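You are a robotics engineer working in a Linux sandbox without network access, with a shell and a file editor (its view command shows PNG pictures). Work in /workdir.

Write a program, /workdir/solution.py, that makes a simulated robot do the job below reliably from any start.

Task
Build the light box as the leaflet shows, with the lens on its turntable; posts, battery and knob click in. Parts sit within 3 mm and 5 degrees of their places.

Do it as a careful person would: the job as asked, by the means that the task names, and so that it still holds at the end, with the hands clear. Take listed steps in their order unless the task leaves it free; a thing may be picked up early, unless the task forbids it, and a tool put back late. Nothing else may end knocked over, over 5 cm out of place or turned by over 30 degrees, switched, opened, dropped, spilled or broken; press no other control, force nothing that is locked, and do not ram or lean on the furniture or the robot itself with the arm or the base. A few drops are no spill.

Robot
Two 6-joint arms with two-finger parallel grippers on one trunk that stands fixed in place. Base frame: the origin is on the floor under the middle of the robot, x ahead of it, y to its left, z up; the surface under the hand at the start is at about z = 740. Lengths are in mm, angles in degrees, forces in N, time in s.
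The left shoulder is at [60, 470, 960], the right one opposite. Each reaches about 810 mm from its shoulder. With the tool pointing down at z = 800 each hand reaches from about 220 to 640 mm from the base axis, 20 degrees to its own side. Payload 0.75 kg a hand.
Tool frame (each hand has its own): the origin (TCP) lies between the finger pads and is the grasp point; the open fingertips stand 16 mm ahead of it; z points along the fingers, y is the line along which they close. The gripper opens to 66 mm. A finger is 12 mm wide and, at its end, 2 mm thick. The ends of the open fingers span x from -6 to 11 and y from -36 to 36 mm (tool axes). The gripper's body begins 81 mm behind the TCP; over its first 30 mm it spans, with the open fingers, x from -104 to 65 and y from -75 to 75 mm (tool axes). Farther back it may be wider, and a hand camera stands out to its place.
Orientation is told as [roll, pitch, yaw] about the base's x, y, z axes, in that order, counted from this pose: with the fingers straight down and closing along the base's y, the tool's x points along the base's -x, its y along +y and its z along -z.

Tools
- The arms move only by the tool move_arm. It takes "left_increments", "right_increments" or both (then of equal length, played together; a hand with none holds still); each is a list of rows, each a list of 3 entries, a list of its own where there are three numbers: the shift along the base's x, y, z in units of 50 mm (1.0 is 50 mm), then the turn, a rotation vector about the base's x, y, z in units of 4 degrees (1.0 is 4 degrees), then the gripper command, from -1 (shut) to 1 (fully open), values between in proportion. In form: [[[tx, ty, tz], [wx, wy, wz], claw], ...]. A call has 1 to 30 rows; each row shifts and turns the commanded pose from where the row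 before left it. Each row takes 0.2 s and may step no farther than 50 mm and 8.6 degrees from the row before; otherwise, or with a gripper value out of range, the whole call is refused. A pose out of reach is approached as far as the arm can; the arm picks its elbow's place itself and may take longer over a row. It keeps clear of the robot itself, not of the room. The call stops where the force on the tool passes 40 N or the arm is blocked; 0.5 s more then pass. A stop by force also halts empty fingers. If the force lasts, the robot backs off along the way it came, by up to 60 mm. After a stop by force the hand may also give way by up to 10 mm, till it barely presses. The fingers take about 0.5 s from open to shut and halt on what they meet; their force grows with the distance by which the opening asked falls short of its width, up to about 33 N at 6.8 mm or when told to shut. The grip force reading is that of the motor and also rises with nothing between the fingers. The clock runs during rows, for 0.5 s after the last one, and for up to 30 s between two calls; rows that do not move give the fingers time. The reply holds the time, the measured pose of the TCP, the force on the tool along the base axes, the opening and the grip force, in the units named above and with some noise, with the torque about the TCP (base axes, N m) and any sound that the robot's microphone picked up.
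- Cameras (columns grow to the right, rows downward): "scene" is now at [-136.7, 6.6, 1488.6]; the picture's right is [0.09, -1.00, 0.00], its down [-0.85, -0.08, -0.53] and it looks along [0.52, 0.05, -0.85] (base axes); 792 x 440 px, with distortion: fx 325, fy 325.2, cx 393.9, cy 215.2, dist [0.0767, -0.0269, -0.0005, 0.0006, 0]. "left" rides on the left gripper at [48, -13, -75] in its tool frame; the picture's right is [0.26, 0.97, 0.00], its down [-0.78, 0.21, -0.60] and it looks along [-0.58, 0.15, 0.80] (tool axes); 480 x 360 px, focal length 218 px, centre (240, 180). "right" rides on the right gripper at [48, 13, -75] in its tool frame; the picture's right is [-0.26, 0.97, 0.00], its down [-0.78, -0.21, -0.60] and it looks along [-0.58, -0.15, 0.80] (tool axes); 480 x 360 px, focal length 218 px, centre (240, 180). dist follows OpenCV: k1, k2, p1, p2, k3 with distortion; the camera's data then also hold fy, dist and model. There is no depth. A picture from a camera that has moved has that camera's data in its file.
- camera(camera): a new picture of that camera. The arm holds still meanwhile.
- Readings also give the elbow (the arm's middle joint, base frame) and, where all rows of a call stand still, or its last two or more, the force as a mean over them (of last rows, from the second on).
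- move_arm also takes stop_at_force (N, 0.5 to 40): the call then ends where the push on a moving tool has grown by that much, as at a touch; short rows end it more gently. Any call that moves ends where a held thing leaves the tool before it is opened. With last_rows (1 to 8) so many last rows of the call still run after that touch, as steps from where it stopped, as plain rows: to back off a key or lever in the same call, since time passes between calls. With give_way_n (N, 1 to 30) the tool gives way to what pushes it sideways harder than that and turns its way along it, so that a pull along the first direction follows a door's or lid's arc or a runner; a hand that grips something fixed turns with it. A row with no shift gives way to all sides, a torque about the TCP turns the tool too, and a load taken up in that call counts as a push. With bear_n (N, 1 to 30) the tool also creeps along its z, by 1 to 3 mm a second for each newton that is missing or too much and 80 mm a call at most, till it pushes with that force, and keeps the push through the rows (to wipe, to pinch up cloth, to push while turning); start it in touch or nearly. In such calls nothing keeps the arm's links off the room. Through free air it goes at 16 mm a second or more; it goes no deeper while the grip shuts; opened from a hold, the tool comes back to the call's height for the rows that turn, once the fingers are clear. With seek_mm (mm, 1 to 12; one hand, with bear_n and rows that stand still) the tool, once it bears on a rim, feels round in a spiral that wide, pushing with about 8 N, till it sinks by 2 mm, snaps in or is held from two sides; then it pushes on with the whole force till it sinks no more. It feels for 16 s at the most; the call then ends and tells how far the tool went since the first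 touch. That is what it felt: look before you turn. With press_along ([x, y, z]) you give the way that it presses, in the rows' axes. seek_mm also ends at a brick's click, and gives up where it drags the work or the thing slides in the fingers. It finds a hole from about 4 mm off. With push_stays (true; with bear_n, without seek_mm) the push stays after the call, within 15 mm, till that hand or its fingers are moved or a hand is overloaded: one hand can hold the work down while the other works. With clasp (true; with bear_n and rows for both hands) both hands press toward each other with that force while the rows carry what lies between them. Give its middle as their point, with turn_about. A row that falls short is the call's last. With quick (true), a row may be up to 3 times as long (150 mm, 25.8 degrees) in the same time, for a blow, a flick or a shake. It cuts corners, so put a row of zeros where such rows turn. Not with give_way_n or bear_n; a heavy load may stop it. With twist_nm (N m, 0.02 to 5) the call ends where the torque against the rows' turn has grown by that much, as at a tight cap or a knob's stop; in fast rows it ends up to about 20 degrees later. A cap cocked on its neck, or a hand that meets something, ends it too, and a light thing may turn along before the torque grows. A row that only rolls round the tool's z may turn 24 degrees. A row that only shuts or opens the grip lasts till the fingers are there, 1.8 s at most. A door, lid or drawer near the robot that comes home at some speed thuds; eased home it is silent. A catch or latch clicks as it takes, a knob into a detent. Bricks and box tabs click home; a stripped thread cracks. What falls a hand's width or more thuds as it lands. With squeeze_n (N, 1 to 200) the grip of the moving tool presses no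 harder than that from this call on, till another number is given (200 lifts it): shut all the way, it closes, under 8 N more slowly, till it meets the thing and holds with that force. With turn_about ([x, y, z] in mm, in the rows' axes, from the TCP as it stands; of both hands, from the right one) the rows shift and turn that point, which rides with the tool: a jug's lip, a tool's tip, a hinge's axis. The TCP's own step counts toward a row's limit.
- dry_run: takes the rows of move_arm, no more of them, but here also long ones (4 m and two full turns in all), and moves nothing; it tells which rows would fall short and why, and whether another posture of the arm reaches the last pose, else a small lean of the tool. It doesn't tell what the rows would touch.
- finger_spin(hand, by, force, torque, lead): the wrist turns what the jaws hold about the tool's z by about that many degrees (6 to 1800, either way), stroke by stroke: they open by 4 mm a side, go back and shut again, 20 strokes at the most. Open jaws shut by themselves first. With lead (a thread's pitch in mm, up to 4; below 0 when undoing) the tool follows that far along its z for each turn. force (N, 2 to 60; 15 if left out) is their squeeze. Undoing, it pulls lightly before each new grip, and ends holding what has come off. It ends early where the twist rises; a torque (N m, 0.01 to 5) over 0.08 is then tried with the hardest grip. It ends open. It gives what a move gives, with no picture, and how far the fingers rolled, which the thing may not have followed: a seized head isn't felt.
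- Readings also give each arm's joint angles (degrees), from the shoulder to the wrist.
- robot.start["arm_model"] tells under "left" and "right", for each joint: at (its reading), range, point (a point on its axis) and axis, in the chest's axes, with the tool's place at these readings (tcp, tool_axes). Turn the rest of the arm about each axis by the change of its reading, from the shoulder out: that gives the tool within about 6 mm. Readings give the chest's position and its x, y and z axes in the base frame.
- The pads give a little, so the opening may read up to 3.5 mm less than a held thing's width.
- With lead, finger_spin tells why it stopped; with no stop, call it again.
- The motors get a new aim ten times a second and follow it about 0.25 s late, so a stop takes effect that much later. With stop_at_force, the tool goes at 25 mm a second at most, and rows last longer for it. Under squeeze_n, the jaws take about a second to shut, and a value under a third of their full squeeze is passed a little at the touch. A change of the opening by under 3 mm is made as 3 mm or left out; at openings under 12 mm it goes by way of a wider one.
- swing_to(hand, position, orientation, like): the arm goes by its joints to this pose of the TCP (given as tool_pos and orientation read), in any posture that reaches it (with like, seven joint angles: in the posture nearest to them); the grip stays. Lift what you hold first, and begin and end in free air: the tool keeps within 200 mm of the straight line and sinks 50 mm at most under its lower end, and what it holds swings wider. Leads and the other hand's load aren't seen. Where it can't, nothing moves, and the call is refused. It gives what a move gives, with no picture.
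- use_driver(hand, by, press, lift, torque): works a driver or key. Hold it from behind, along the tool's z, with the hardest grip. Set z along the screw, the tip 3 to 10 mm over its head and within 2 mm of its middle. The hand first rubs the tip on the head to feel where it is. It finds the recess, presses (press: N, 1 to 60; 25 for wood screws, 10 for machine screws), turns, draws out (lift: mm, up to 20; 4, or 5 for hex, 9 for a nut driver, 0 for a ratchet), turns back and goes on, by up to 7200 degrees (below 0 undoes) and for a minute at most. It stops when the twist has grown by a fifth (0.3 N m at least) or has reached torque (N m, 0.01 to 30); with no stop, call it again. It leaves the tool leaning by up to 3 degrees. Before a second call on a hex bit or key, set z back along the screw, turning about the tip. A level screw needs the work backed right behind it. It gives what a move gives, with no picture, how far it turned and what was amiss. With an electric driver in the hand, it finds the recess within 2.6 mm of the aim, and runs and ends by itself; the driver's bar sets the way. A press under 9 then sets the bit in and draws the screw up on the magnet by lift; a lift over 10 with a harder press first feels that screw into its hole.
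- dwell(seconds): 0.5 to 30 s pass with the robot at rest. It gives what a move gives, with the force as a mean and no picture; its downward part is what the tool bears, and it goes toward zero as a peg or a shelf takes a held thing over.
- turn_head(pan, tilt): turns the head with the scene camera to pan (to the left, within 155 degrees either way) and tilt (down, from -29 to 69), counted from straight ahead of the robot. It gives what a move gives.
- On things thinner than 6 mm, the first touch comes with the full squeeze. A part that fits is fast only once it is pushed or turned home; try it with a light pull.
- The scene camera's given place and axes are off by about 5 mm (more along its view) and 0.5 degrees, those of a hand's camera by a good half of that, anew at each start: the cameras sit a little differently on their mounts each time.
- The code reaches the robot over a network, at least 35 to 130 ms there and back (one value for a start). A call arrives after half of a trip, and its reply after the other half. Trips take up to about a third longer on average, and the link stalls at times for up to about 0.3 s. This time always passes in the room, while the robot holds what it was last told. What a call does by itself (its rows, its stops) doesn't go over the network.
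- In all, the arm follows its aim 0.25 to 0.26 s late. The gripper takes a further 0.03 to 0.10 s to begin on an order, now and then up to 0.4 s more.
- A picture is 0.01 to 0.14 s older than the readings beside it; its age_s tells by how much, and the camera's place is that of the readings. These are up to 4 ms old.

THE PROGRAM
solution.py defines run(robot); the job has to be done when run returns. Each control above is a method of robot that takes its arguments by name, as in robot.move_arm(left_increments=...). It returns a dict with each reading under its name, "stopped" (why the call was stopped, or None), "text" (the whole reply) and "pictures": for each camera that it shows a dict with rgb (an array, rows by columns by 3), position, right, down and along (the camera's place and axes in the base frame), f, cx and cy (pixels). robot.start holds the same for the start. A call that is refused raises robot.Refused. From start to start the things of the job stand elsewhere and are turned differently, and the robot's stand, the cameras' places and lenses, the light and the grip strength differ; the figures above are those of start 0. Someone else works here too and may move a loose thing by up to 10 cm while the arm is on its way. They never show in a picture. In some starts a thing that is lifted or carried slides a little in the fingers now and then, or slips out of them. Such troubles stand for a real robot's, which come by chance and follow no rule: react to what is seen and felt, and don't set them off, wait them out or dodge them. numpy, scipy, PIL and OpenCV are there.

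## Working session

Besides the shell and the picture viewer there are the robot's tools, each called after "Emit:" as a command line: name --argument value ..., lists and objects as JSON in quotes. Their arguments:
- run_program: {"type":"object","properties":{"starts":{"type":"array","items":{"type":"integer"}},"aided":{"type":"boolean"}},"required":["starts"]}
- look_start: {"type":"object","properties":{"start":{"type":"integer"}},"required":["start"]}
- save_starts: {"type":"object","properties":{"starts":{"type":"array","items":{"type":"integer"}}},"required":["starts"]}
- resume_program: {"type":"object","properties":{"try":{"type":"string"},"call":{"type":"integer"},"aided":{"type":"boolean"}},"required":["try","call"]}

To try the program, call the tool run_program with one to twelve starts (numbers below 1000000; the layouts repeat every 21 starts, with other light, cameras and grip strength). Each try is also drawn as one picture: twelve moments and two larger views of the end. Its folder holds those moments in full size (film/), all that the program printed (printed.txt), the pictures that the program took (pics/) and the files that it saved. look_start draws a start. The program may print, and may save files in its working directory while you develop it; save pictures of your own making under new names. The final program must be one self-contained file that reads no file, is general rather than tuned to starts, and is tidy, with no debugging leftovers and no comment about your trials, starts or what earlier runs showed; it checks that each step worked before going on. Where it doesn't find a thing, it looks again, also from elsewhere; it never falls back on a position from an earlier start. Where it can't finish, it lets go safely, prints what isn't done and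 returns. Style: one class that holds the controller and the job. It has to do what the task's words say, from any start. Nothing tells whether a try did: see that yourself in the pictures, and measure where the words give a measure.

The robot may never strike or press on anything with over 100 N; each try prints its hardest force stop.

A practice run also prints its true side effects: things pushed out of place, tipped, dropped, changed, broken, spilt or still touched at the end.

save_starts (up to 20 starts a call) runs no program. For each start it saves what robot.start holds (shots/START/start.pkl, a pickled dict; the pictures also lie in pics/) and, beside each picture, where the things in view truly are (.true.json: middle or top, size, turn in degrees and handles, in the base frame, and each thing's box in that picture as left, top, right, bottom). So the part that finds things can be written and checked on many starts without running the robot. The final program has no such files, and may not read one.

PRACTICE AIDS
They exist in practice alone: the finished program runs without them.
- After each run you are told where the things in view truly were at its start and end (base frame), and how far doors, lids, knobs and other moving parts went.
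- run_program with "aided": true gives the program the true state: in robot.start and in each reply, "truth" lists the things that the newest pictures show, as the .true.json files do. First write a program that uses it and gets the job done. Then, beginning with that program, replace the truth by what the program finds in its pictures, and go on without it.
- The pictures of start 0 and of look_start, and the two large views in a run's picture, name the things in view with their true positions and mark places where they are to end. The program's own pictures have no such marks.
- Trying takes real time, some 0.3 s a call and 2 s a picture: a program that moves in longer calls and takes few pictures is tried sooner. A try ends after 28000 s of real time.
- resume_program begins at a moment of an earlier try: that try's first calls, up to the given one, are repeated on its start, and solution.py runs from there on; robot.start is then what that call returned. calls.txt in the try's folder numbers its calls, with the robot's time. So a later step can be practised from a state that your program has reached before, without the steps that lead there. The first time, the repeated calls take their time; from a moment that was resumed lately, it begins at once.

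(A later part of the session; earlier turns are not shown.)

```bash
cd /workdir; cat src/5_planning.py src/6_moving.py
```

```text
    # ------------------------------------------------------------ planning

    def room(self, but=None, *more):
        placed = [(self.world(body), body.solids) for body in self.parts + [self.deck, self.board] if body is not but]
        return arrange(placed + [(self.board.T @ LEAFLET[0], LEAFLET[1]), (frame(), SURROUNDINGS), *more])

    def solve(self, arm, T):
        return joints_for(arm.side, T @ inv(arm.flange.T @ arm.tool.T))

    def tool_at(self, arm, q):
        return links(arm.side, q)[-1] @ arm.flange.T @ arm.tool.T

    def hand_at(self, arm, T, gap):
        return put(T, arm.hand[:, :3] + (np.asarray(gap)[..., None] / 2 * arm.hand[:, 4])[..., None] * Y)

    def balls(self, arm, q, gap):
        """Centres and radii of the balls that fill hand and arm."""
        _, shoulder, elbow, _, wrist, flange = links(arm.side, q)
        shoulder, elbow, wrist = (T[..., None, :3, 3] for T in (shoulder, elbow, wrist))
        fore = wrist + (elbow - wrist) * np.linspace(0.15, 1, 6)[:, None]
        upper = elbow + (shoulder - elbow) * np.array([[0.2], [0.4]])
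        hand = self.hand_at(arm, flange @ arm.flange.T @ arm.tool.T, gap)
        return np.concatenate([hand, fore, upper], -2), np.r_[arm.hand[:, 3], [42] * 5, [52] * 3]

    def clearance(self, arm, q, gap, room, load=None, others=None):
        """The least gap between an arm, with a load, and the room or other balls."""
        centres, radii = self.balls(arm, q, gap)
        if load is not None:
            carried = put(self.tool_at(arm, q) @ load.T, load.kind.balls[:, :3])
            centres, radii = np.concatenate([centres, carried], -2), np.r_[radii, load.kind.balls[:, 3]]
        gaps = (distance(centres, room) - radii).min(-1)
        return gaps if others is None else np.minimum(gaps, apart(centres, radii, others[:, :3], others[:, 3]) - 10)

    def route(self, arm, goal, margin):
        """Joint postures that lead to a goal clear of everything, or None."""
        room, others = self.room(arm.load), self.blockers(arm)
        ends = np.array([self.posture(arm), goal])
        spare = self.clearance(arm, ends, arm.gap, room, arm.load, others) - 1.5

        def excess(q):
            needed = np.minimum(margin, (spare + 0.1 * norm((q[:, None] - ends) * LEVERS)).min(1))
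            return self.clearance(arm, q, arm.gap, room, arm.load, others) - needed

        def linked(a, b):
            between = np.linspace(a, b, 3 + int(norm((b - a) * LEVERS) / 12))
            return (excess(between[2::5]) >= 0).all() and (excess(between) >= 0).all()

        if spare[1] < -4:
            return None
        if linked(*ends):
            return ends
        vias = self.detours(arm, ends)
        vias = np.vstack([ends, vias[excess(vias) > 0][:260]])
        lengths = norm((vias[:, None] - vias) * LEVERS)
        tight = 25 / (np.clip(excess(vias), 0, 80) + 8)
        weights, tested = lengths * (1 + lengths / 500) * (1 + tight + tight[:, None]) + 30, set()
        for _ in range(200):
            onward = dijkstra(weights, indices=1, return_predecessors=True)[1]
            if onward[0] < 0:
                return None
            path = [0]
            while path[-1] != 1:
                path.append(onward[path[-1]])
            blocked = [(a, b) for a, b in zip(path, path[1:]) if (a, b) not in tested and not linked(vias[a], vias[b])]
            tested.update(zip(path, path[1:]))
            for a, b in blocked:
                weights[a, b] = weights[b, a] = 0
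            if not blocked:
                kept = [0]
                while kept[-1] < len(path) - 1:
                    kept.append(next(k for k in range(len(path) - 1, kept[-1], -1)
                                     if k == kept[-1] + 1 or linked(vias[path[kept[-1]]], vias[path[k]])))
                return vias[path][kept]
        return None

    def detours(self, arm, ends):
        """Postures worth passing between two others: drawn back and up from either, or raised from the way between."""
        count = 200
        scale = self.random.uniform(0.05, 1, (count, 1))**1.5
        up, back = 260 * scale.T * self.random.uniform(0, 1, (2, count))**2
        tools = shift(z=up) @ self.tool_at(arm, ends)[np.arange(count) % 2] @ shift(z=-back)
        drawn = self.solve(arm, tools @ twist(self.random.normal(size=(count, 6)) * scale * [25, 25, 25, 12, 12, 12]))
        between = ends[0] + np.clip(self.random.uniform(-0.2, 1.2, (count, 1)), 0, 1) * (ends[1] - ends[0])
        raised = between + 1.3 * scale * (self.random.normal(size=(count, 6)) * [12, 14, 14, 16, 16, 12] + [0, -20, 0, 0, 0, 0])
        vias = self.random.permutation(np.vstack([drawn, raised]))
        return vias[np.isfinite(strain(vias))]

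    def reach_cost(self, arm, tools, rise, leeway=0):
        """Strain of gripping or letting go at tool frames, with the way in along the fingers and the way up."""
        q = self.solve(arm, np.stack([tools, tools @ shift(z=-STAND_OFF), shift(z=rise) @ tools]))
        return np.where(np.abs(q - q[0]).max((0, -1)) < 50, strain(q, leeway).max(0), np.inf)

    def crowding(self, arm, tools, widths, rise, room, leeway=0):
        """Cost of how near the same moves come to other things."""
        stops = [(tools @ shift(z=-back), opening(widths)) for back in (0, 12, 28, STAND_OFF)]
        stops += [(shift(z=up) @ tools, widths) for up in (rise / 2, rise)]
        gaps, alive = np.full(len(tools), 30.0), np.arange(len(tools))
        for T, gap in stops:
            gaps[alive] = np.minimum(gaps[alive], leeway + self.clearance(arm, self.solve(arm, T[alive]), gap[alive], room))
            alive = np.flatnonzero(gaps > 0)
        return np.where(gaps > 0, 5 / (np.abs(gaps) + 1.5), np.inf)

    def access(self, arm, sort, T, grips, widths, rise, room, leeway=0):
        """For each grip on a part at T, the least cost among the part's like turns and the tool frame for it."""
        tools = each(T @ sort.turns, grips).reshape(len(sort.turns), len(grips), 4, 4)
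        costs = self.reach_cost(arm, tools, rise, leeway)
        costs += norm(self.solve(arm, tools)[..., 3::2]) / 150
        open_ = np.isfinite(costs)
        costs[open_] += self.crowding(arm, tools[open_], np.broadcast_to(widths, costs.shape)[open_], rise, room, leeway)
        return costs.min(0), tools[costs.argmin(0), np.arange(len(grips))]

    def final_grips(self, part, place):
        """For each arm, the cost of building the part in with each grip."""
        sort, room = part.kind, self.room(part)
        goal = self.deck.T @ place
        return [sort.costs + self.access(arm, sort, goal, sort.grips, sort.widths, sort.entry + 14, room)[0]
                for arm in self.arms]

    def plan_set_down(self, arm, part, grip, width, finals):
        """Where to put a part down so that a hand can take it with a final grip, or else with any."""
        sort, room = part.kind, self.room(part)
        spots = put(inv(self.board.T) @ self.deck.T, grid([-72, -36, 0, 36, 72], [-72, -36, 0, 36, 72], [0]))[:, :2]
        spots = np.vstack([spots, grid([-115, -70], [-220, -270, -320])])
        lying = each(spin(Z, np.arange(0, 360, 15)), np.array([
            shift(z=-put(rest, skin(sort.solids))[:, 2].min()) @ shift(*-put(rest, [sort.middle])[0, :2]) @ rest
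            for rest in sort.rests]))
        poses = self.board.T @ each(frame(np.c_[spots, self.ground(spots)]), lying)
        above = distance(put(shift(z=40) @ poses, sort.balls[:, :3]), room)
        beside = distance(put(shift(z=14) @ poses, sort.balls[:, :3]), room)
        costs = self.reach_cost(arm, poses @ grip, 30)
        open_ = np.flatnonzero(np.isfinite(costs) & ((np.minimum(above, beside) - sort.balls[:, 3]).min(1) > 9))
        costs = costs[open_] + self.crowding(arm, poses[open_] @ grip, np.full(len(open_), width), 30, room)
        keep = np.argsort(costs + self.random.uniform(0, 1, len(costs)))[:min(3600 // len(sort.turns), np.isfinite(costs).sum())]
        poses, costs = poses[open_][keep], costs[keep]
        plans = [Record(cost=cost + 25, pose=pose, taker=None) for cost, pose in zip(costs[:1], poses)]
        from_above = (sort.rests[0] @ sort.grips)[:, 2, 2] < -0.25
        for taker, final in zip(self.arms, np.where(from_above, finals, np.inf)):
            good = np.argsort(final)[:min(24, np.isfinite(final).sum())]
            grips = each(sort.turns[::1 + len(sort.turns) // 13], sort.grips[good])
            if len(grips) and len(poses):
                which = np.resize(good, len(grips))
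                tools = each(poses, grips)
                totals = (costs[:, None] + final[which]).ravel() + self.reach_cost(taker, tools, sort.rise)
                widths = np.resize(sort.widths[which], len(tools))
                best, cost = cheapest(totals, lambda k: self.crowding(taker, tools[k], widths[k], sort.rise, room))
                if best is not None:
                    plans.append(Record(cost=cost, pose=poses[best // len(grips)], taker=None))
        return best_of(plans)

    def plan_hand_over(self, arm, part, grip, width, finals):
        """How to hold a part out so that the other hand can take it with a final grip."""
        sort, taker, room = part.kind, self.other(arm), self.room(part)
        final = finals[taker is self.arms[1]]
        good = np.argsort(final)[:min(60, np.isfinite(final).sum())]
        grips = each(sort.turns[::1 + len(sort.turns) // 13], sort.grips[good])
        which, radii = np.resize(good, len(grips)), arm.hand[:, 3]
        gaps = np.full(len(grips), 30.0)
        for leaving, coming in ((0, 0), (25, 0), (0, 25)):
            giving = self.hand_at(arm, grip @ shift(z=-leaving), opening(width))
            taking = self.hand_at(taker, grips @ shift(z=-coming), opening(sort.widths[which]))
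            gaps = np.minimum(gaps, apart(taking, radii, giving, radii))
        grips, which, gaps = grips[gaps > 4], which[gaps > 4], gaps[gaps > 4]
        if not len(grips):
            return None
        turns = pointing(*grid(np.arange(-120, 121, 20), np.arange(0, 106, 15), [-90, -45, 0, 45, 90, 180]).T)
        poses = turns @ inv(frame(axes=grip[:3, :3])) @ frame(-sort.middle)
        poses = each(frame(grid([330, 410], [-140, -70, 0, 70, 140], [1030, 1080])), poses)
        costs = self.reach_cost(arm, poses @ grip, 0) + 1.5 * (1 - poses[:, 2, 2]) + (poses[:, 2, 3] - 900) / 150
        keep = np.argsort(costs + self.random.uniform(0, 1.5, len(costs)))[:min(400, np.isfinite(costs).sum())]
        poses, tools = poses[keep], each(poses[keep], grips)
        totals = (costs[keep, None] + final[which] + 15 / gaps).ravel() + self.reach_cost(taker, tools, 0)
        load = Record(T=inv(grip), kind=sort)

        def crowded(k):
            giving, taking = self.solve(arm, poses[k // len(grips)] @ grip), self.solve(taker, tools[k] @ shift(z=-20))
            gap = np.minimum(self.clearance(arm, giving, WIDEST, room, load), self.clearance(taker, taking, WIDEST, room))
            (a, a_radii), (b, b_radii) = self.balls(arm, giving, width), self.balls(taker, taking, width)
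            return np.where((gap > 25) & (apart(a[:, -12:], a_radii[-12:], b, b_radii) > 20)
                            & (apart(a, a_radii, b[:, -12:], b_radii[-12:]) > 20), 0, np.inf)

        best, cost = cheapest(totals, crowded)
        if best is None:
            return None
        return Record(cost=cost, pose=poses[best // len(grips)], taker=taker, grip=grips[best % len(grips)],
                      width=sort.widths[which[best % len(grips)]])

    def plan_change(self, arm, part, grip, width, finals):
        """The best way from a grip to a final one."""
        plans = [self.plan_set_down(arm, part, grip, width, finals)] if part.kind.set_down else []
        if not any(plan and plan.cost < 25 for plan in plans):
            plans.append(self.plan_hand_over(arm, part, grip, width, finals))
        return best_of(plans)

    def plan_pick(self, part, finals, direct_only=False):
        """The arm and grip with which to take up a resting part."""
        sort, room, T = part.kind, self.room(part), self.world(part)
        costs, tools = (np.concatenate(column) for column in zip(*[
            self.access(arm, sort, T, sort.grips, sort.widths, sort.rise, room) for arm in self.arms]))

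        def pick(k, cost):
            return Record(cost=cost, part=part, arm=self.arms[k // len(sort.grips)], grip=inv(T) @ tools[k],
                          width=sort.widths[k % len(sort.grips)])

        direct = costs + np.concatenate(finals)
        plans = [pick(direct.argmin(), direct.min())] if np.isfinite(direct.min()) else []
        if direct.min() > 9 and not direct_only:
            costs = costs + np.tile(sort.costs, 2)
            for k in np.argsort(costs + self.random.uniform(0, 2, len(costs)))[:min(30, np.isfinite(costs).sum())]:
                plan = pick(k, costs[k] + 3)
                change = self.plan_change(plan.arm, part, plan.grip, plan.width, finals)
                if change:
                    plan.cost += change.cost
                    plans.append(plan)
                if sum(plan.cost < 25 for plan in plans) > 3 or len(plans) > 7:
                    break
        return best_of(plans)

    def plan_fetch(self, sort, place):
        parts = self.loose(sort)
        parts = [part for part in parts if norm((self.world(part) - self.deck.T @ place)[:2, 3]) < 25] or parts
        finals = self.final_grips(parts[0], place)
        plan = best_of(self.plan_pick(part, finals, direct_only=True) for part in parts)
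        return plan if plan and plan.cost < 9 else best_of([plan] + [self.plan_pick(part, finals) for part in parts[:2]])

    def plan_stroke(self, tools, costs, width, way, room):
        """The arm and the one of some tool frames with which to start along a way."""
        plans = []
        for arm in self.arms:
            totals = costs + self.reach_cost(arm, tools, 20) + self.reach_cost(arm, frame(way) @ tools, 20)
            totals += norm(self.solve(arm, tools)[..., 3::2]) / 150
            best, cost = cheapest(totals, lambda k: self.crowding(arm, tools[k], np.full(len(k), width), 20, room))
            plans += [] if best is None else [Record(cost=cost, arm=arm, tool=tools[best])]
        return best_of(plans)

    def plan_touch(self, point, gap, way, wish):
        """How to bring the fingertips to a point and on along a way, the fingers pointing about as wished."""
        choices = grid(np.arange(-90, 91, 15), np.arange(0, 46, 7.5), [-90, -45, 0, 45, 90])
        tools = frame(point) @ pointing(*choices.T) @ frame(-TIP)
        plan = self.plan_stroke(tools, 10 * norm(tools[:, :3, 2] - wish)**2, gap, way, self.room())
        if plan is None:
            raise RuntimeError("no hand can push there")
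        return plan

    def viewpoint(self, arm, points, others=None, unlike=(), nearest=130, margin=20):
        """A posture from which an arm's camera sees points well, if possible from another side than before."""
        middle = points.mean(0)
        ray = camera_mount(arm.side)[:3, :3] @ unit([0, -0.2, 1])
        aimed = frame(axes=Rotation.align_vectors([Z], [ray])[0].as_matrix())
        choices = grid(np.array([1, 1.3, 1.7, 2.3, 3.1]) * nearest, np.arange(-150, 151, 15), [15, 30, 45, 60, 72],
                       [-90, -60, -30, 0, 30, 60, 90, 180])
        looks = pointing(*choices[:, 1:].T)
        tools = frame(middle) @ looks @ shift(z=-choices[:, 0]) @ aimed @ frame(-arm.camera.T[:3, 3])
        q = self.solve(arm, tools)
        costs = 0.3 * strain(q) + 3 * np.log(choices[:, 0]) + ((choices[:, 2] - 45) / 35)**2
        costs += norm((q - self.posture(arm)) * LEVERS) / 900
        for direction in unlike:
            costs += 3 * np.maximum(looks[:, :3, 2] @ direction, 0)**8
        room, others = self.room(), self.blockers(arm) if others is None else others
        view = Record(arm=Record(gap=WIDEST), camera=arm.camera, dist=None, focal=218, centre=(240, 180),
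                      free=np.pad(np.ones((330, 450), np.float32), 15))
        self.mask_fingers(view)

        def unseen(k):
            clear = self.clearance(arm, q[k], WIDEST, room, None, others) > margin
            eyes, shares = tools[k[clear]] @ arm.camera.T, np.zeros(len(k))
            shown = sample(view.free, project(view, put(inv(eyes), points))) > 0.99
            shares[clear] = (shown & ~hidden(eyes[:, None, :3, 3], points, room, others)).mean(1)
            return np.where(shares > 0, -4 * np.log(shares + 0.01), np.inf)

        best, cost = cheapest(costs, unseen, 128, 40)
        return None if best is None else Record(arm=arm, q=q[best], cost=cost, along=unit(middle - put(tools[best], [arm.camera.T[:3, 3]])[0]))

    # ------------------------------------------------------------ moving

    def send(self, arm, orders):
        """Plays joint orders as rows. Gives the reason for a stop, if any."""
        q = [arm.order]
        for order in orders:
            q += list(np.linspace(q[-1], order, 2 + int(strides(arm.side, np.array([q[-1], order]))[0] / 0.9))[1:])
        for at in range(0, len(q) - 1, 30):
            some = np.array(q[at:at + 31])
            poses = links(arm.side, some - sag(some))[-1]
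            shifts, turns = np.diff(poses[:, :3, 3], axis=0), untwist(poses[1:] @ inv(poses[:-1]))[:, 3:]
            rows = [[(by / 50).tolist(), (turn / 4).tolist(), arm.claw] for by, turn in zip(shifts, turns)]
            reply = self.robot.move_arm(**{arm.name + "_increments": rows})
            before, arm.order = arm.read, some[-1]
            self.take_readings(reply)
            self.wander(arm, norm((arm.read - before) * LEVERS))
            self.clicked |= any(word in str(reply.get("heard")) for word in ("snap", "click"))
            if reply["stopped"]:
                self.rest(arm)
                return reply["stopped"]
        return None

    def rest(self, arm):
        """Takes the posture that the arm has come to as the one that it was told."""
        arm.aim, arm.order = arm.read.copy(), arm.read.copy()

    def wander(self, arm, way):
        """The farther a hand goes, the less its present error tells about the next."""
        kept = np.exp(-(way / 250)**1.5)
        arm.tool.T = twist(kept * untwist(arm.tool.T))
        self.cov[arm.tool.at] *= kept
        self.cov[:, arm.tool.at] *= kept
        self.doubt(arm.tool, np.sqrt(1 - kept**2) * np.array(DRIFT))

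    def give(self, arm, q, force):
        """How far the joints yield while the fingers exert a force."""
        pad = frame(put(self.tool_at(arm, q), [PAD])[0])
        return force @ joint_steps(arm.side, q, pad)[:3] / RAD / 1000 / STIFFNESS

    def follow(self, arm, postures, trust=1.0, force=None):
        """Moves through postures, leading each joint by its slack. `trust` is the share of the miss at the end
        that is laid to the arm's own errors and not to chance or to a touch."""
        aims = np.vstack([arm.aim, paced(arm.side, np.vstack([arm.aim, postures - arm.offset]))])
        steps, lead, orders = np.diff(aims, axis=0), np.clip(arm.order - arm.aim, -slack(arm.aim), slack(arm.aim)), []
        for aim, step in zip(aims, np.vstack([steps[:1], steps])):
            lead = np.where(np.abs(step * LEVERS) > 0.08, np.sign(step) * slack(aim), lead)
            orders.append(aim + lead + (0 if force is None else self.give(arm, aim + arm.offset, force)))
        arm.aim = aims[-1]
        stopped = self.send(arm, np.array(orders + orders[-1:]))
        if stopped:
            raise RuntimeError(f"the {arm.name} arm was stopped: {stopped}")
        miss = trust * (arm.read - arm.aim)
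        arm.aim, arm.order = arm.aim + miss, arm.order + miss

    def aimed(self, arm):
        return self.tool_at(arm, arm.aim + arm.offset)

    def straight(self, arm, T):
        """Postures on the straight line from where the tool is aimed to T."""
        start = self.aimed(arm)
        step = untwist(inv(start) @ T)
        q = self.solve(arm, start @ twist(np.linspace(0, 1, 2 + int(norm(step) / 10))[1:, None] * step))
        if not np.isfinite(strain(q, 4)).all() or np.abs(q[-1] - arm.aim).max() > 90:
            raise RuntimeError(f"the {arm.name} arm can't go straight there")
        return q

    def slide(self, arm, T, trust=1.0):
        """Goes straight to T. Gives by how much the tool fell short, in the base frame."""
        self.follow(arm, self.straight(arm, T), trust)
        return T[:3, 3] - self.world(arm.tool)[:3, 3]

    def creep(self, arm, T, heading, points, trust):
        """Goes on toward T without turning shoulder or elbow back, which would make them jump.
        The wrist rather leans a little to keep points of the tool on their lines."""
        here, goal = arm.aim + arm.offset, self.straight(arm, T)[-1]
        J = joint_steps(arm.side, goal, frame(put(T, points).mean(0)))
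        onward = np.linalg.solve(J, np.r_[heading, 0, 0, 0]) * [0, 1, 1, 0, 0, 0]
        J = np.vstack([J[:3] - 0.7 * np.outer(heading, heading) @ J[:3], 1.5 * J[3:]])
        bounds = np.where(onward > 0, here, -np.inf), np.where(onward < 0, here, np.inf)
        self.follow(arm, lsq_linear(J, J @ goal, bounds, "bvls").x[None], trust)

    def settle(self, arm, T, heading, points, within):
        """Creeps up to T along a heading, again till points of the tool lie within a distance of their lines."""
        for _ in range(4):
            self.creep(arm, T, heading, points, 0.6)
            if norm(np.cross(put(self.world(arm.tool), points) - put(T, points), heading)).max() < within:
                return

    def bear_down(self, arm, T, force):
        """Pushes straight down, the tool being at T. Gives the reason for a stop, if any."""
        q = self.solve(arm, T)
        give = self.give(arm, q, -force * Z)
        stopped = self.send(arm, [q - arm.offset + give + np.clip(12 * give, -slack(q), slack(q))] * 3)
        arm.aim = arm.read
        return stopped

    def ease(self, arm):
        """Stops pushing and stays."""
        self.send(arm, arm.read[None])
        self.rest(arm)

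    def set_gap(self, arm, gap):
        claw = float(2 * gap / WIDEST - 1)
        if claw != arm.claw:
            arm.claw = claw
            self.send(arm, arm.order[None])

    def way_to(self, arm, goal, margins):
        """A route with the widest margin that can be had; the other arm makes way where it must."""
        other = self.other(arm)
        for margin in margins:
            path = self.route(arm, goal, margin)
            if path is None and other.load is None and not self.parked(other):
                aside = self.route(other, PARKED, margin)
                if aside is not None:
                    self.follow(other, aside[1:])
                    path = self.route(arm, goal, margin)
            if path is not None:
                break
        return path

    def travel(self, arm, goal):
        path = self.way_to(arm, goal, (22, 14, 8, 4))
        if path is None:
            raise RuntimeError(f"no free way for the {arm.name} arm")
        self.follow(arm, path[1:])

    def parked(self, arm):
        return np.abs(self.posture(arm) - PARKED).max() < 5

    def park(self, *arms):
        for arm in sorted(arms, key=lambda arm: -self.world(arm.tool)[2, 3]):
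            if not self.parked(arm):
                self.travel(arm, PARKED)

    def sweep(self, arm, tools):
        """The balls of an arm at tool frames that it is about to go to."""
        centres, radii = self.balls(arm, self.solve(arm, np.array(tools)), WIDEST)
        return np.c_[centres.reshape(-1, 3), np.tile(radii, len(tools))]

    def make_way(self, arm, tools):
        other = self.other(arm)
        if self.clearance(other, self.posture(other), other.gap, self.room(), None, self.sweep(arm, tools)) < 8:
            self.park(other)
```

```bash
cd /workdir; sed -n 1,270p src/7_job.py
```

```text
    # ------------------------------------------------------------ finding

    def survey(self):
        """Finds the deck and the parts, and learns the errors of arms and cameras."""
        for arm in self.arms:
            self.follow(arm, PARKED[None])
        self.find_deck()
        self.take_stock()
        for arm in self.arms:
            self.park(self.other(arm))
            self.calibrate(arm)

    def find_deck(self):
        """Finds the bright square of the deck with the head, wherever it stands."""
        poses = each(frame(grid(np.arange(320, 660, 6), np.arange(-300, 240, 6), [DECK_HEIGHT])), spin(Z, np.arange(-9, 10, 3)))
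        border = rim(-110, 110, -110, 110, 0, step=30)
        before, cov = self.deck.T, self.cov.copy()
        for pan, tilt in ((0, 45), (10, 52), (-10, 40)):
            self.robot.turn_head(pan=pan, tilt=tilt)
            view = self.take_picture()
            brightness = cv2.GaussianBlur(view.image.mean(2), (0, 0), 1)
            inside, outside = (sample(brightness, project(view, put(inv(self.world(self.head)) @ poses, border[:, :3] + by * border[:, 9:12])))
                               for by in (-7, 7))
            self.deck.T = poses[(np.clip(inside - outside, -20, 14) + inside / 25).mean(1).argmax()]
            self.doubt(self.deck, [8, 8, 1.5, 0.05, 0.05, 2], anew=True)
            if self.fit(view, self.deck, 0.6):
                self.board.T = self.deck.T
                self.cov[self.board.at] = self.cov[self.deck.at]
                self.cov[:, self.board.at] = self.cov[:, self.deck.at]
                return
        self.deck.T, self.cov = before, cov
        raise RuntimeError("the deck is not to be seen")

    def calibrate(self, arm):
        """Looks at the deck and the fingers from several sides."""
        sides, good = [], 0
        for nearest in (230, 200, 170, 170, 200, 230):
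            spot = self.viewpoint(arm, put(self.deck.T, DECK_EDGES[::6, :3] + Z), unlike=sides, nearest=nearest, margin=50)
            self.travel(arm, spot.q)
            sides.append(spot.along)
            view = self.take_picture(arm)
            self.fit(view, arm.tool)
            self.mask_fingers(view)
            good += self.fit(view, self.deck, 0.6) > 0
            if good == 3:
                return
        raise RuntimeError(f"the {arm.name} camera doesn't see the deck")

    def loose(self, sort):
        return [part for part in self.parts if part.kind is sort and part.place is None]

    def built(self, place):
        return next((part for part in self.parts if part.place is place), None)

    def forget(self, part):
        self.parts = [other for other in self.parts if other is not part]

    def spot(self, view, sort, spots=WORK_AREA):
        """Adds a part of a sort where a view shows one."""
        T, merit = self.detect(view, sort, spots) if sort.colour else (None, 0)
        if merit < 0.3:
            return None
        T, uneven = settled(sort, T, self.ground)
        part = self.new_part(sort, T, FIXED)
        self.doubt_rest(part, 4, 8, uneven)
        return part

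    def doubt_rest(self, part, far, turn, uneven):
        tilt = 7 if uneven else 0.3
        about = inv(part.T) @ frame(put(part.T, [part.kind.middle])[0])
        lean = tilt * min(1, 40 / part.solids[0, 3:5].max())
        self.doubt(part, [far, far, 3 if uneven else 0.4, lean, lean, turn if len(part.kind.turns) < 9 else 0.1], about, anew=True)

    def take_stock(self):
        """Looks over the whole table with the head."""
        self.park(*[arm for arm in self.arms if arm.load is None])
        view = self.look()
        for sort in (LENS, BAR, BATTERY, KNOB, RAIL, TURNTABLE):
            for _ in range(sum(other is sort for other, _ in STEPS) - sum(part.kind is sort for part in self.parts)):
                self.spot(view, sort)

    def inspect(self, points, *bodies, arms=None, sides=None, **wishes):
        """Has a free hand look at points from the best place for it, unlike the sides seen so far. Gives the view, if any."""
        sides = [] if sides is None else sides
        for _ in range(3):
            spot = best_of(self.viewpoint(arm, points, unlike=sides, **wishes) for arm in arms or self.arms if arm.load is None)
            if spot is None:
                return None
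            sides.append(spot.along)
            if (path := self.way_to(spot.arm, spot.q, (22, 14))) is not None:
                self.follow(spot.arm, path[1:])
                self.set_gap(spot.arm, WIDEST)
                return self.look(spot.arm, *bodies)
        return None

    def outline(self, part):
        points = skin(part.solids[:1] + [0, 0, 0, 1.5, 1.5, 0, 0], 12)
        points = put(self.world(part), points[self.random.permutation(len(points))[:60]])
        return points[distance(points, self.room(part)) > -2] + 1.5 * Z

    def search(self, sort):
        """Looks for a missing part with the head, then from near by."""
        self.take_stock()
        for x, y in SEARCH_PLACES:
            if self.loose(sort):
                return
            patch = grid(x + np.arange(-60, 61, 30), y + np.arange(-60, 61, 30), [0])
            patch[:, 2] = self.ground(patch) + 10
            if view := self.inspect(put(self.board.T, patch), nearest=170):
                self.spot(view, sort, WORK_AREA[norm(WORK_AREA - [x, y]) < 220])
        if not self.loose(sort):
            raise RuntimeError(f"the {sort.name} is not to be found")

    def examine(self, part):
        """Measures a loose part from near by, from up to three sides, or gives it up as lost."""
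        sort, sides = part.kind, []
        for _ in range(3):
            view = self.inspect(self.outline(part), sides=sides, nearest=110 + part.solids[0, 3:6].max() / 2)
            if view is None:
                break
            if sort.colour:
                was = put(inv(self.board.T) @ self.world(part), [sort.middle])[0, :2]
                self.forget(part)
                part = (self.spot(view, sort, was + grid(*[np.arange(-24, 25, 1.5)] * 2))
                        or self.spot(view, sort, was + grid(*[np.arange(-120, 121, 3)] * 2)))
                if part is None:
                    return
            if self.fit(view, part):
                if sort is BATTERY:
                    self.turn_battery(view, part)
                part.sure = bool(self.fit(view, part))
            if part.sure:
                return
        self.forget(part)

    def find(self, sort):
        """Makes sure of the loose parts of a sort."""
        for _ in range(3):
            if not self.loose(sort):
                self.search(sort)
            for part in self.loose(sort):
                if not part.sure:
                    self.examine(part)
            if self.loose(sort) and all(part.sure for part in self.loose(sort)):
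                return
        raise RuntimeError(f"the {sort.name} can't be made out")

    # ------------------------------------------------------------ handling

    def holds(self, arm):
        return arm.gap > max(arm.width - 4.5, 0.6)

    def close_on(self, arm, part, grip, width):
        """Closes a hand on a resting or held part."""
        def tool(back):
            return self.world(part) @ grip @ shift(z=-back)

        if not self.held(part):
            self.make_way(arm, [tool(0), tool(STAND_OFF), shift(z=part.kind.rise) @ tool(0)])
        self.set_gap(arm, opening(width))
        self.travel(arm, self.solve(arm, tool(STAND_OFF)))
        part.sure = False
        if not self.look(arm, part).met[0] and not self.held(part) and part.place is None:
            raise RuntimeError(f"the {part.name} is not where it was")
        heading = tool(0)[:3, 2]
        self.slide(arm, tool(32), 0.8)
        self.settle(arm, tool(24), heading, [PAD], (opening(width) - width) / 4)
        if self.slide(arm, tool(0), trust=0) @ heading > 4:
            self.slide(arm, tool(STAND_OFF), trust=0)
            raise RuntimeError(f"the fingers met something on their way to the {part.name}")
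        arm.width = width
        self.set_gap(arm, 0)
        if not self.holds(arm) or arm.gap > width + 2:
            self.let_go(arm)
            raise RuntimeError(f"the fingers did not close on the {part.name}")
        part.sure = True

    def grasp(self, arm, part, grip, width):
        self.close_on(arm, part, grip, width)
        about = self.world(arm.tool) @ frame(PAD)
        seat = untwist(inv(about) @ self.world(part) @ grip @ frame(PAD)) * [1, 0, 1, 0, 1, 0]
        part.parent, part.T = arm.tool, frame(PAD) @ twist(seat) @ frame(-PAD) @ inv(grip)
        self.hang(part, arm.tool, [1.2, 0.3, 1.2, 0.6, 2, 0.6], about)
        arm.load = part

    def let_go(self, arm):
        """Opens a hand and draws it back along its fingers."""
        self.ease(arm)
        self.set_gap(arm, opening(arm.width))
        arm.load = None
        self.slide(arm, self.aimed(arm) @ shift(z=-STAND_OFF))

    def put_down(self, arm, base, spread):
        part = arm.load
        self.hang(part, base, spread, frame(self.world(part)[:3, 3]))
        self.let_go(arm)

    def check_load(self, arm, *watchers):
        """Measures how the load sits in the fingers."""
        part = arm.load
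        if not self.holds(arm):
            raise RuntimeError(f"the {part.name} has slipped out")
        self.doubt(part, SLIDE, inv(part.T) @ frame(PAD))
        for watcher in watchers or [arm]:
            self.look(watcher, part)

    def pick(self, plan):
        arm, part = plan.arm, plan.part
        part.origin = inv(self.board.T) @ self.world(part)
        self.grasp(arm, part, plan.grip, plan.width)
        self.slide(arm, shift(z=part.kind.rise) @ self.aimed(arm))
        self.check_load(arm)

    def hand_over(self, arm, plan):
        part = arm.load
        self.travel(arm, self.solve(arm, plan.pose @ inv(part.T)))
        self.check_load(arm)
        self.grasp(plan.taker, part, plan.grip, plan.width)
        self.let_go(arm)
        self.check_load(plan.taker)

    def set_down(self, arm, pose):
        def tool(height):
            return shift(z=height) @ pose @ inv(part.T)

        part = arm.load
        self.make_way(arm, [tool(30), tool(0), tool(0) @ shift(z=-STAND_OFF)])
        self.travel(arm, self.solve(arm, tool(max(30, part.kind.rise))))
        self.check_load(arm)
        self.slide(arm, tool(8))
        self.slide(arm, tool(-1.5), trust=0)
        self.put_down(arm, self.board, [2, 2, 1, 2, 2, 3])
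        part.sure = bool(self.look(arm, part).met[0])

    # ------------------------------------------------------------ sliding the deck

    def shove(self, arm, way, force, free=0):
        """Goes along a way with a force. The deck goes along once the hand has gone the free part of it."""
        start = self.world(arm.tool)
        try:
            self.follow(arm, self.straight(arm, frame(way + free * unit(way)) @ self.aimed(arm)), 0, force)
        finally:
            gone = (self.world(arm.tool) - start)[:3, 3] * [1, 1, 0]
            self.deck.T = frame(max(norm(gone) - free, 0) * unit(gone)) @ self.deck.T
            self.doubt(self.deck, [3, 3, 0.1, 0.02, 0.02, 1 + norm(gone) / 15])
        arm.aim = arm.read
        self.look(arm)

    def draw_deck(self):
        """Draws a far deck nearer by the turntable, which sits on its pin."""
        def way():
            return (self.board.T - self.deck.T)[:3, 3] * [1, 1, 0] - draw * X

        draw = np.clip(self.board.T[0, 3] - HANDY_DECK, 0, LONGEST_DRAW)
        draw = draw if draw > 60 else min(draw, LEFT_MOVED - 6)
        if norm(way()) < 20:
            return
        part = self.built(STEPS[0][1])
        tools = each(self.world(part) @ TURNTABLE.turns, TURNTABLE.grips)
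        plan = self.plan_stroke(tools, np.resize(TURNTABLE.costs, len(tools)), 58, way(), self.room(part))
        if plan is None:
            raise RuntimeError("no hand can draw the deck")
        arm, force = plan.arm, 12
        self.make_way(arm, [plan.tool, frame(way()) @ plan.tool])
        self.close_on(arm, part, inv(self.world(part)) @ plan.tool, 58)
        try:
            for _ in range(8):
                before = way()
                if norm(before) < 7:
                    break
```

```bash
cd /workdir; sed -n 271,520p src/7_job.py; cat dev/devlog.py
```

```text
                self.shove(arm, before * min(0.7, 25 / norm(before)), force * unit(before) - 4 * Z)
                force += 3 * (norm(before - way()) < 4)
        finally:
            self.let_go(arm)
        self.look(arm, part)

    def return_deck(self):
        """Pushes the deck back toward its first place with both fingertips at its near side."""
        for force in (10, 12, 15, 18, 21):
            moved = inv(self.deck.T) @ self.board.T
            if norm(moved[:2, 3]) < LEFT_MOVED or moved[0, 3] < 20:
                return
            way = (moved[0, 3] - 20) * self.deck.T[:3, 0]
            tools = self.deck.T @ shift(-120, -5, -10) @ pointing(0, np.arange(15, 46, 7.5)) @ frame(-TIP)
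            plan = self.plan_stroke(tools, np.zeros(len(tools)), WIDEST, way, self.room())
            if plan is None:
                break
            self.bring_tips(plan, WIDEST, self.deck)
            self.slide(plan.arm, plan.tool, 0.5)
            self.shove(plan.arm, way, force * unit(way), 7)
            self.ease(plan.arm)
            self.slide(plan.arm, shift(-20, 0, 25) @ self.aimed(plan.arm))
        raise RuntimeError("the deck does not slide back")

    def bring_tips(self, plan, gap, body):
        """Brings the fingertips over the place of a planned touch on a body, and corrects the plan by a look."""
        relative = inv(self.world(body)) @ plan.tool
        self.make_way(plan.arm, [plan.tool, shift(z=30) @ plan.tool])
        self.set_gap(plan.arm, gap)
        self.travel(plan.arm, self.solve(plan.arm, shift(z=20) @ plan.tool))
        self.look(plan.arm, *[body] * (body is not self.deck))
        plan.tool = self.world(body) @ relative
        self.slide(plan.arm, shift(z=12) @ plan.tool, 0.8)

    # ------------------------------------------------------------ building in

    def watch(self, arm, tools, sides):
        """Has the other hand look at where a load is about to go in."""
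        part = arm.load
        under = [other for other in self.parts if other.place is not None and other.kind is part.kind.under]
        self.inspect(put(self.world(part), part.kind.sights), *under, part, arms=[self.other(arm)], sides=sides,
                     others=self.sweep(arm, tools), nearest=part.kind.nearest)

    def lower(self, arm, place, tool):
        """Takes a load down into its place, pushing where it sticks. Tells whether it went all the way."""
        def height():
            return (put(inv(self.deck.T @ place) @ self.world(part), sort.feet) - sort.feet)[:, 2].max()

        part, sort, force = arm.load, arm.load.kind, 0
        for _ in range(24):
            before = height()
            if before < (4 if sort.clicks else 2):
                return True
            goal = max(before - np.clip(sort.entry - before, 4.5, 40), 0)
            if force:
                self.bear_down(arm, tool(before), force)
            else:
                self.creep(arm, tool(goal), -Z, put(part.T, sort.feet), 0)
                arm.aim = arm.read
            if len(sort.feet) > 1 and before > sort.entry - 6:
                self.check_load(arm, self.other(arm))
            force = 0 if height() < (before - 1.2 if force else goal + 1.8 + (before - goal) / 10) else force + 6
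            if force > sort.shove + 6 * (before < sort.entry - 4):
                break
        return False

    def press(self, arm, tool, forces):
        """Pushes down, harder each time, till there is a click."""
        for force in forces:
            if self.clicked or self.bear_down(arm, tool, force) or self.world(arm.tool)[2, 3] < tool[2, 3] - 7:
                break
        self.doubt(self.deck, [0.7, 0.7, 0.01, 0.01, 0.01, 0.2])

    def press_top(self, part):
        """Presses a part home with the fingertips; they stand on both sides of a post's pin."""
        gap, top = (10 if part.kind is POST else 0), 2 * part.kind.middle
        plan = self.plan_touch(put(self.world(part), [top])[0] + 14 * Z, gap, -14 * Z, -Z)
        plan.tool = shift(z=-14) @ plan.tool
        self.bring_tips(plan, gap, part)
        self.settle(plan.arm, shift(z=6) @ plan.tool, -Z, [TIP], 1.2)
        self.creep(plan.arm, plan.tool, -Z, [TIP], 0)
        self.press(plan.arm, plan.tool, (14, 26, 34, 40, 48))
        self.ease(plan.arm)
        self.slide(plan.arm, shift(z=30) @ self.aimed(plan.arm))

    def insert(self, arm, place, grip):
        part, sort, watcher = arm.load, arm.load.kind, self.other(arm)
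        turn = min(sort.turns, key=lambda turn: norm(untwist(inv(self.deck.T @ place @ turn @ inv(part.T)) @ grip)))

        def tool(height):
            return shift(z=height) @ self.deck.T @ place @ turn @ inv(part.T)

        hover = sort.entry + 14
        tools = [tool(hover), tool(hover / 2), tool(0), tool(0) @ shift(z=-STAND_OFF)]
        self.make_way(arm, tools)
        self.travel(arm, self.solve(arm, tool(hover)))
        self.check_load(arm)
        self.clicked, sides = False, [unit(self.world(part)[:3, 3] - self.world(arm.camera)[:3, 3])]
        for attempt in range(8):
            for views in range(3):
                if self.uncertainty(part) > sort.play / 3 or views == attempt % 2 == 0:
                    self.watch(arm, tools, sides)
            self.slide(arm, tool(sort.entry + 9), 0.8)
            self.look(watcher, part)
            self.settle(arm, tool(sort.entry + 3.5), -Z, put(part.T, sort.feet), sort.play / 2)
            if self.lower(arm, place, tool):
                break
            self.ease(arm)
            self.slide(arm, tool(hover), 0.5)
            self.doubt(self.deck, [0.7, 0.7, 0.01, 0.01, 0.01, 0.15])
            self.check_load(arm, arm, watcher)
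        else:
            raise RuntimeError(f"the {sort.name} does not go in")
        if sort.clicks:
            self.press(arm, tool(1), (14, 22, 29))
        else:
            self.creep(arm, tool(-1.5), -Z, put(part.T, sort.feet), 0)
        self.put_down(arm, self.deck, [1.5, 1.5, 1.5, 1, 1, 1.5])
        if part.T[2, 3] < place[2, 3] - 2:
            part.T = place @ turn

    def miss(self, part, place):
        """How far a part lies from a place: on the level, upward, and turned. And the place's like turn for it."""
        sort = part.kind
        errors = untwist(frame(-sort.middle) @ inv(place @ sort.turns) @ part.T @ frame(sort.middle))
        best = norm(errors[:, 3:]).argmin()
        error = errors[best]
        return np.array([norm(error[:2]), error[2], norm(error[3:5] if len(sort.turns) > 9 else error[3:])]), place @ sort.turns[best]

    def measure(self, part):
        """Fits a part from where the hands stand, else from a better place."""
        part.sure = any([self.look(arm, part).met[0] for arm in self.arms])
        if not part.sure and (view := self.inspect(self.outline(part), part, nearest=part.kind.nearest)):
            part.sure = bool(view.met[0])

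    def confirm(self, part, place):
        """Books a part that was let go as built in, if it is; one that has not clicked yet is pressed home first."""
        self.measure(part)
        if part.kind.clicks and not self.clicked and part.sure and (self.miss(part, place)[0] < [3, 7, 6]).all():
            self.press_top(part)
            self.doubt(part, [0.3, 0.3, 1.5, 0.3, 0.3, 0.3])
            self.measure(part)
        miss, exact = self.miss(part, place)
        if part.kind.clicks and (self.clicked or part.sure and (miss < [2, 0.8, 3]).all()):
            part.T, part.fast = exact, True
            self.doubt(part, [0.2, 0.2, 0.2, 0.1, 0.1, 0.3], anew=True)
        elif part.kind.clicks or not part.sure or (miss > [2.4, 2.2, 4]).any():
            raise RuntimeError(f"the {part.name} is not home")
        part.place = place

    def build_in(self, sort, place):
        """One step of the leaflet."""
        for _ in range(5):
            arm = next((arm for arm in self.arms if arm.load), None)
            if arm is None:
                self.find(sort)
                plan = self.plan_fetch(sort, place)
                if plan is None:
                    raise RuntimeError(f"the {sort.name} is out of reach")
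                self.pick(plan)
                arm = plan.arm
            part, grip = arm.load, inv(arm.load.T)
            cost, tool = self.access(arm, sort, self.deck.T @ place, grip[None], arm.width, sort.entry + 14,
                                     self.room(part), leeway=2)
            if cost[0] < 12:
                self.insert(arm, place, tool[0])
                return self.confirm(part, place)
            plan = self.plan_change(arm, part, grip, arm.width, self.final_grips(part, place))
            if plan is None:
                break
            if plan.taker:
                self.hand_over(arm, plan)
            else:
                self.set_down(arm, plan.pose)
        raise RuntimeError(f"no way to take the {sort.name} as it must go in")

    def step(self, sort, place):
        if sort is LENS and not any(arm.load for arm in self.arms):
            self.draw_deck()
        self.build_in(sort, place)

    def recover(self):
        """After trouble: finds out what the hands still hold, and gets empty ones clear."""
        for arm in self.arms:
            self.rest(arm)
            part = arm.load
            if part and part.parent is arm.tool and not self.holds(arm):
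                self.hang(part, self.board, FIXED, frame())
                part.T, part.sure, arm.load = part.origin, False, None
                self.doubt(part, [3, 3, 3, 2, 2, 4], anew=True)
            elif part and part.parent is not arm.tool:
                self.let_go(arm)

    def persist(self, action, *arguments, tries=5):
        """Tries an action till it works. Tells whether it did."""
        for attempt in range(tries):
            try:
                if attempt:
                    self.recover()
                action(*arguments)
                return True
            except (RuntimeError, self.robot.Refused) as trouble:
                print(f"Trouble: {trouble}.")
        return False

    def review(self):
        """Looks over the finished work and strikes off what has come out of place."""
        def astray(part):
            return (self.miss(part, part.place)[0] > [3, 3, 5]).any()

        lying, sides, seen = [part for part in self.parts if part.place is not None and not part.fast], [], False
        for part in lying:
            self.doubt(part, [1, 1, 1, 0.5, 0.5, 0.5])
        for _ in range(2):
            view = self.inspect(put(self.deck.T, grid([-95, 0, 95], [-85, 0, 85], [80, 170])), *lying, sides=sides, nearest=240)
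            seen = seen | (np.array(view.met if view else [0] * len(lying)) > 0)
        for part, found in zip(lying, seen):
            if astray(part) or not found:
                part.T = self.miss(part, part.place)[1]
                self.doubt(part, [2, 2, 2, 1, 1, 1], anew=True)
                view = self.inspect(self.outline(part), part, nearest=part.kind.nearest)
                if view and view.met[0] and astray(part):
                    part.place = None

    def empty_hands(self):
        self.recover()
        for arm in self.arms:
            if arm.load:
                self.set_down(arm, self.board.T @ arm.load.origin)

    def build(self):
        if self.persist(self.survey, tries=2):
            for _ in range(2):
                if not all(self.built(place) or self.persist(self.step, sort, place) for sort, place in STEPS):
                    break
                self.persist(self.review, tries=2)
                if all(self.built(place) for _, place in STEPS):
                    break
            self.persist(self.empty_hands, tries=2)
            self.persist(self.return_deck, tries=3)
            self.persist(self.park, *self.arms, tries=2)
        undone = [sort.name for sort, place in STEPS if not self.built(place)]
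        print("Not done: " + ", ".join(undone) + "." if undone else "The light box is built.")


def run(robot):
    LightBoxBuilder(robot).build()


# ======== DEV ========
import sys, pickle, io, time, os, base64, zlib, traceback
KINDS = dict(TURNTABLE=TURNTABLE, LENS=LENS, KNOB=KNOB, BATTERY=BATTERY, POST=POST, BACKDROP=BACKDROP, DIFFUSER=DIFFUSER, RAIL=RAIL, BAR=BAR)
SHARED = dict(KINDS, DE=DECK_EDGES, DS=DECK_SOLIDS, BS=BOARD_SOLIDS)
for _k, _v in KINDS.items(): SHARED[_k + 'e'] = _v.edges; SHARED[_k + 's'] = _v.solids
for _i, (_s, _p) in enumerate(STEPS): SHARED['place%d' % _i] = _p
def dump_state(b):
    ids = {id(v): k for k, v in SHARED.items()}
    f = io.BytesIO(); p = pickle.Pickler(f); p.persistent_id = lambda o: ids.get(id(o))
    p.dump({k: v for k, v in vars(b).items() if k != 'robot'}); return zlib.compress(f.getvalue(), 1)
def load_state(b, data):
    u = pickle.Unpickler(io.BytesIO(zlib.decompress(data))); u.persistent_load = SHARED.get; vars(b).update(u.load())
def fm(v, n=1): return '[' + ' '.join('%.*f' % (n, x) for x in np.ravel(v)) + ']'
TRUE_NAMES = {'turntable': 'turntable', 'lens': 'red ringed lens', 'knob': 'dimmer knob', 'battery': 'lamp battery', 'post': 'grooved post', 'backdrop': 'backdrop panel', 'diffuser': 'diffuser panel', 'rail': 'top rail', 'light bar': 'light bar'}
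class Spy:
    def __init__(s, r, n=0): s.r, s.n, s.start, s.t, s.truth, s.Refused = r, n, r.start, 0, None, r.Refused
    def __getattr__(s, name):
        def call(**k):
            out = getattr(s.r, name)(**k); s.n += 1; s.t = out.get('t', s.t); s.last = out
            if name == 'camera': s.truth = out.get('truth')
            else: s.reply = out
            if out.get('stopped') or out.get('heard'): log('!!', str(out.get('stopped') or '')[:110], out.get('heard') or '')
            if time.time() - T0 > 60 * MINUTES or s.n > 1100: log('GUARD'); raise SystemExit
            return out
        return call
T0 = time.time(); MINUTES = 95; OUT = None; SPY = None; DEPTH = [0]
def log(*a):
    if OUT: print('%4d %5.0f' % (SPY.n, SPY.t), ' ' * DEPTH[0], *a, file=OUT, flush=True)
    else: print(*a)
def overlay(view):
    im = cv2.resize((255 * (np.clip(view.image, 0, 255) / 255)**0.7).astype(np.uint8)[..., ::-1], None, fx=2, fy=2, interpolation=cv2.INTER_CUBIC)
    im = np.ascontiguousarray(im)
    edge = cv2.morphologyEx(cv2.resize(view.free, None, fx=2, fy=2, interpolation=cv2.INTER_NEAREST), cv2.MORPH_GRADIENT, np.ones((2, 2))) > 0
    im[edge] = (255, 120, 0)
    for pix, col in getattr(view, 'dots', []):
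        for p in pix: cv2.circle(im, tuple(np.round((p + .5) * 2 - .5).astype(int).tolist()), 1, col, -1)
    return im[::-1, ::-1] if view.arm else im
class Dev(LightBoxBuilder):
    def take_picture(s, arm=None):
        view = super().take_picture(arm); view.n = s.robot.n; view.dots = []
        if OUT: open('st/%03d.pkl' % view.n, 'wb').write(dump_state(s))
        return view
    def match(s, view, body, T, cov):
        m = super().match(view, body, T, cov); m.T, m.prior = T, cov; MATCHES.append(m); return m
    def fit(s, view, body, *a):
        MATCHES.clear(); met = super().fit(view, body, *a); m = next((m for m in MATCHES if m.met == met), MATCHES[0])
        if m.met:
            e = s.edges_in_view(view, body, m.T @ twist(m.step)); chi = m.step @ np.linalg.solve(m.prior, m.step)
            view.dots.append((project(view, put(m.T @ twist(m.step), e[:, :3])), (0, 255, 0) if met else (0, 0, 255)))
            if OUT: cv2.imwrite('ov/%03d.jpg' % view.n, overlay(view))
            t = ''
            if s.robot.truth and body.name in TRUE_NAMES:
                c = put(s.world(body), [body.kind.middle])[0]; T = [x for x in s.robot.truth if x['name'] == TRUE_NAMES[body.name]]
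                D = [x for x in s.robot.truth if x['name'] == 'light box deck']
                if D: s.bias = put(inv(s.deck.T), [[0, 0, 0]])[0] * 0; s.true_deck = frame(D[0]['centre']) @ spin(Z, D[0]["yaw"] + 90) @ shift(0, 22.5, 4)
                if T and hasattr(s, 'true_deck'):
                    c = put(s.true_deck @ inv(s.deck.T), [c])[0] - [0, 0, 6.75 * (body.kind is TURNTABLE)]
                    x = min(T, key=lambda x: norm(x['centre'] - c)); t = 'err' + fm(c - x['centre']) + ' t%s' % x.get('tilt')
            log('fit', view.camera.name, body.name, 'n%d met%.2f%s%s chi%.0f' % (len(e), m.met, '' if met else ' REJECT', ' BOLD(%.2f)' % MATCHES[0].met if m is not MATCHES[0] else '', chi), fm(m.step), 'sd' + fm(np.sqrt(np.diag(m.cov)), 2), t)
        elif body is not s.deck: log('fit', view.camera.name, body.name, 'UNSEEN')
        return met
    def send(s, arm, orders):
        before = arm.order, arm.read; out = super().send(arm, orders)
        if OUT: pickle.dump((s.robot.n, s.robot.t, arm.side, before, np.array(orders), arm.read, s.robot.reply[arm.name + '_contact_force'], arm.load and arm.load.name, sys._getframe(1).f_code.co_name, sys._getframe(2).f_code.co_name), open('moves.pkl', 'ab'))
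        return out
    def creep(s, arm, T, heading, points, trust):
        super().creep(arm, T, heading, points, trust)
        log('creep', arm.name, 'err', fm(put(s.world(arm.tool), points) - put(T, points)), 'F', fm(s.robot.reply[arm.name + '_contact_force'], 0), s.where(arm))
    def shove(s, arm, way, force, free=0):
        T = s.world(arm.tool); super().shove(arm, way, force, free)
        log('shove', fm(way), 'gone', fm((s.world(arm.tool) - T)[:3, 3]), 'F', fm(s.robot.reply[arm.name + '_contact_force'], 0), 'deck', fm(untwist(inv(s.board.T) @ s.deck.T)))
    def detect(s, view, sort, spots):
        T, m = super().detect(view, sort, spots)
        log('detect', sort.name, '%.2f' % m, '' if T is None else fm(put(T, [sort.middle])) + ' yaw%.0f' % (np.arctan2(T[1, 0], T[0, 0]) / RAD)); return T, m
    def slide(s, arm, T, trust=1.0):
        e = super().slide(arm, T, trust); r = s.robot.reply
        log('slide', arm.name, fm(T[:3, 3]), 'short', fm(e), 'F', fm(r[arm.name + '_contact_force'], 0), 'gap', arm.gap, s.where(arm)); return e
    def where(s, arm):
        if not arm.load: return ''
        return 'feet' + fm(put(inv(s.deck.T) @ s.world(arm.load), arm.load.kind.feet))
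    def way_to(s, arm, goal, margins):
        p = super().way_to(arm, goal, margins); log('way', arm.name, 'PARK' if goal is PARKED else fm(goal, 0), None if p is None else len(p)); return p
    def set_gap(s, arm, gap):
        n = s.robot.n; super().set_gap(arm, gap)
        if s.robot.n > n: log('gap', arm.name, gap, '->', arm.gap)
    def bear_down(s, arm, T, force):
        out = super().bear_down(arm, T, force); r = s.robot.reply
        log('bear', force, s.where(arm), 'F', fm(r[arm.name + '_contact_force'], 0), 'gap', arm.gap)
        return out
    def uncertainty(s, part):
        u = super().uncertainty(part)
        if getattr(s, 'told', None) != u: log('uncertainty %.2f' % u)
        s.told = u; return u
    def turn_battery(s, view, part):
        T = part.T; super().turn_battery(view, part); log('battery turn', fm(untwist(inv(T) @ part.T)[3:], 0), 'top yaw %.0f' % (np.arctan2(part.T[1, 2], part.T[0, 2]) / RAD), [x['yaw'] for x in s.robot.truth or [] if 'batt' in x['name']])
    def measure(s, part):
        super().measure(part); place = min((p for k, p in STEPS if k is part.kind), key=lambda p: norm((p - part.T)[:3, 3]))
        log('MEASURED', part.name, fm(s.miss(part, place)[0]), 'sure', part.sure, 'clicked', s.clicked)
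    def persist(s, action, *a, **k):
        ok = super().persist(action, *a, **k)
        if not ok: log('## GAVE UP', getattr(action, '__name__', ''))
        if not ok and action == s.step and any(a[0] is x for x in (KNOB, BATTERY, LENS, BACKDROP, DIFFUSER, BAR)) and GO_ON:
            s.persist(s.empty_hands, tries=2); s.skipped = getattr(s, 'skipped', []) + [a[1]]; return not any(arm.load for arm in s.arms)
        return ok
    def survey(s):
        if RESUME: return
        super().survey()
        for a in s.arms: log('calib', a.name, fm(a.offset), fm(untwist(a.flange.T)), fm(untwist(inv(camera_mount(a.side)) @ a.camera.T), 2))
        log('deck', fm(untwist(s.deck.T)))
    def step(s, sort, place):
        if any(p is place for p in getattr(s, 'skipped', [])): return
        k = [p is place for _, p in STEPS].index(True)
        if k >= STOP_AT: raise SystemExit
        if k not in ONLY.get(tuple(s.robot.start['left_tool_pos']), [k]): return
        log('=====', k, sort.name, 'deck', fm(untwist(s.deck.T)))
        if OUT: open('st/step%02d_%03d.pkl' % (k, s.robot.n), 'wb').write(dump_state(s))
        return super().step(sort, place)
def traced(name):
    f = getattr(Dev, name)
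    def g(s, *a, **k):
        d = []
        for x in a:
            if isinstance(x, Record):
                d.append(getattr(x, 'name', ''))
                if hasattr(x, 'cost'): d.append('cost%.1f' % x.cost)
                if hasattr(x, 'grip'): d.append('pad' + fm(put(x.grip, [PAD]), 0) + ' way' + fm(x.grip[:3, 2], 2))
            elif name.endswith('board'): d.append(fm(x))
        log('>', name, *d); DEPTH[0] += 1
        try: return f(s, *a, **k)
        except RuntimeError as e:
            if not hasattr(e, 'told'): e.told = 1; log('## TROUBLE', e)
            raise
        finally: DEPTH[0] -= 1
    setattr(Dev, name, g)
for _n in 'calibrate take_stock search examine pick hand_over set_down draw_deck return_deck press_top insert review recover empty_hands'.split():
    if hasattr(Dev, _n): traced(_n)
MATCHES = []; GO_ON = True; RESUME = None; STOP_AT = 99; ONLY = {}
def run(robot):
    global OUT, SPY
    os.makedirs('st', exist_ok=True); os.makedirs('ov', exist_ok=True)
    OUT = open('out.txt', 'w'); globals()['print'] = lambda *a, file=None, **k: __import__('builtins').print(*a, file=file or OUT, flush=True); SPY = Spy(robot); b = Dev(SPY)
    if RESUME: SPY.n = RESUME[0]; load_state(b, base64.b64decode(RESUME[1]))
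    try: b.build()
    except SystemExit: pass
    except Exception: log('EXC', traceback.format_exc())
    log('END'); open('st/end_%03d.pkl' % SPY.n, 'wb').write(dump_state(b))
```

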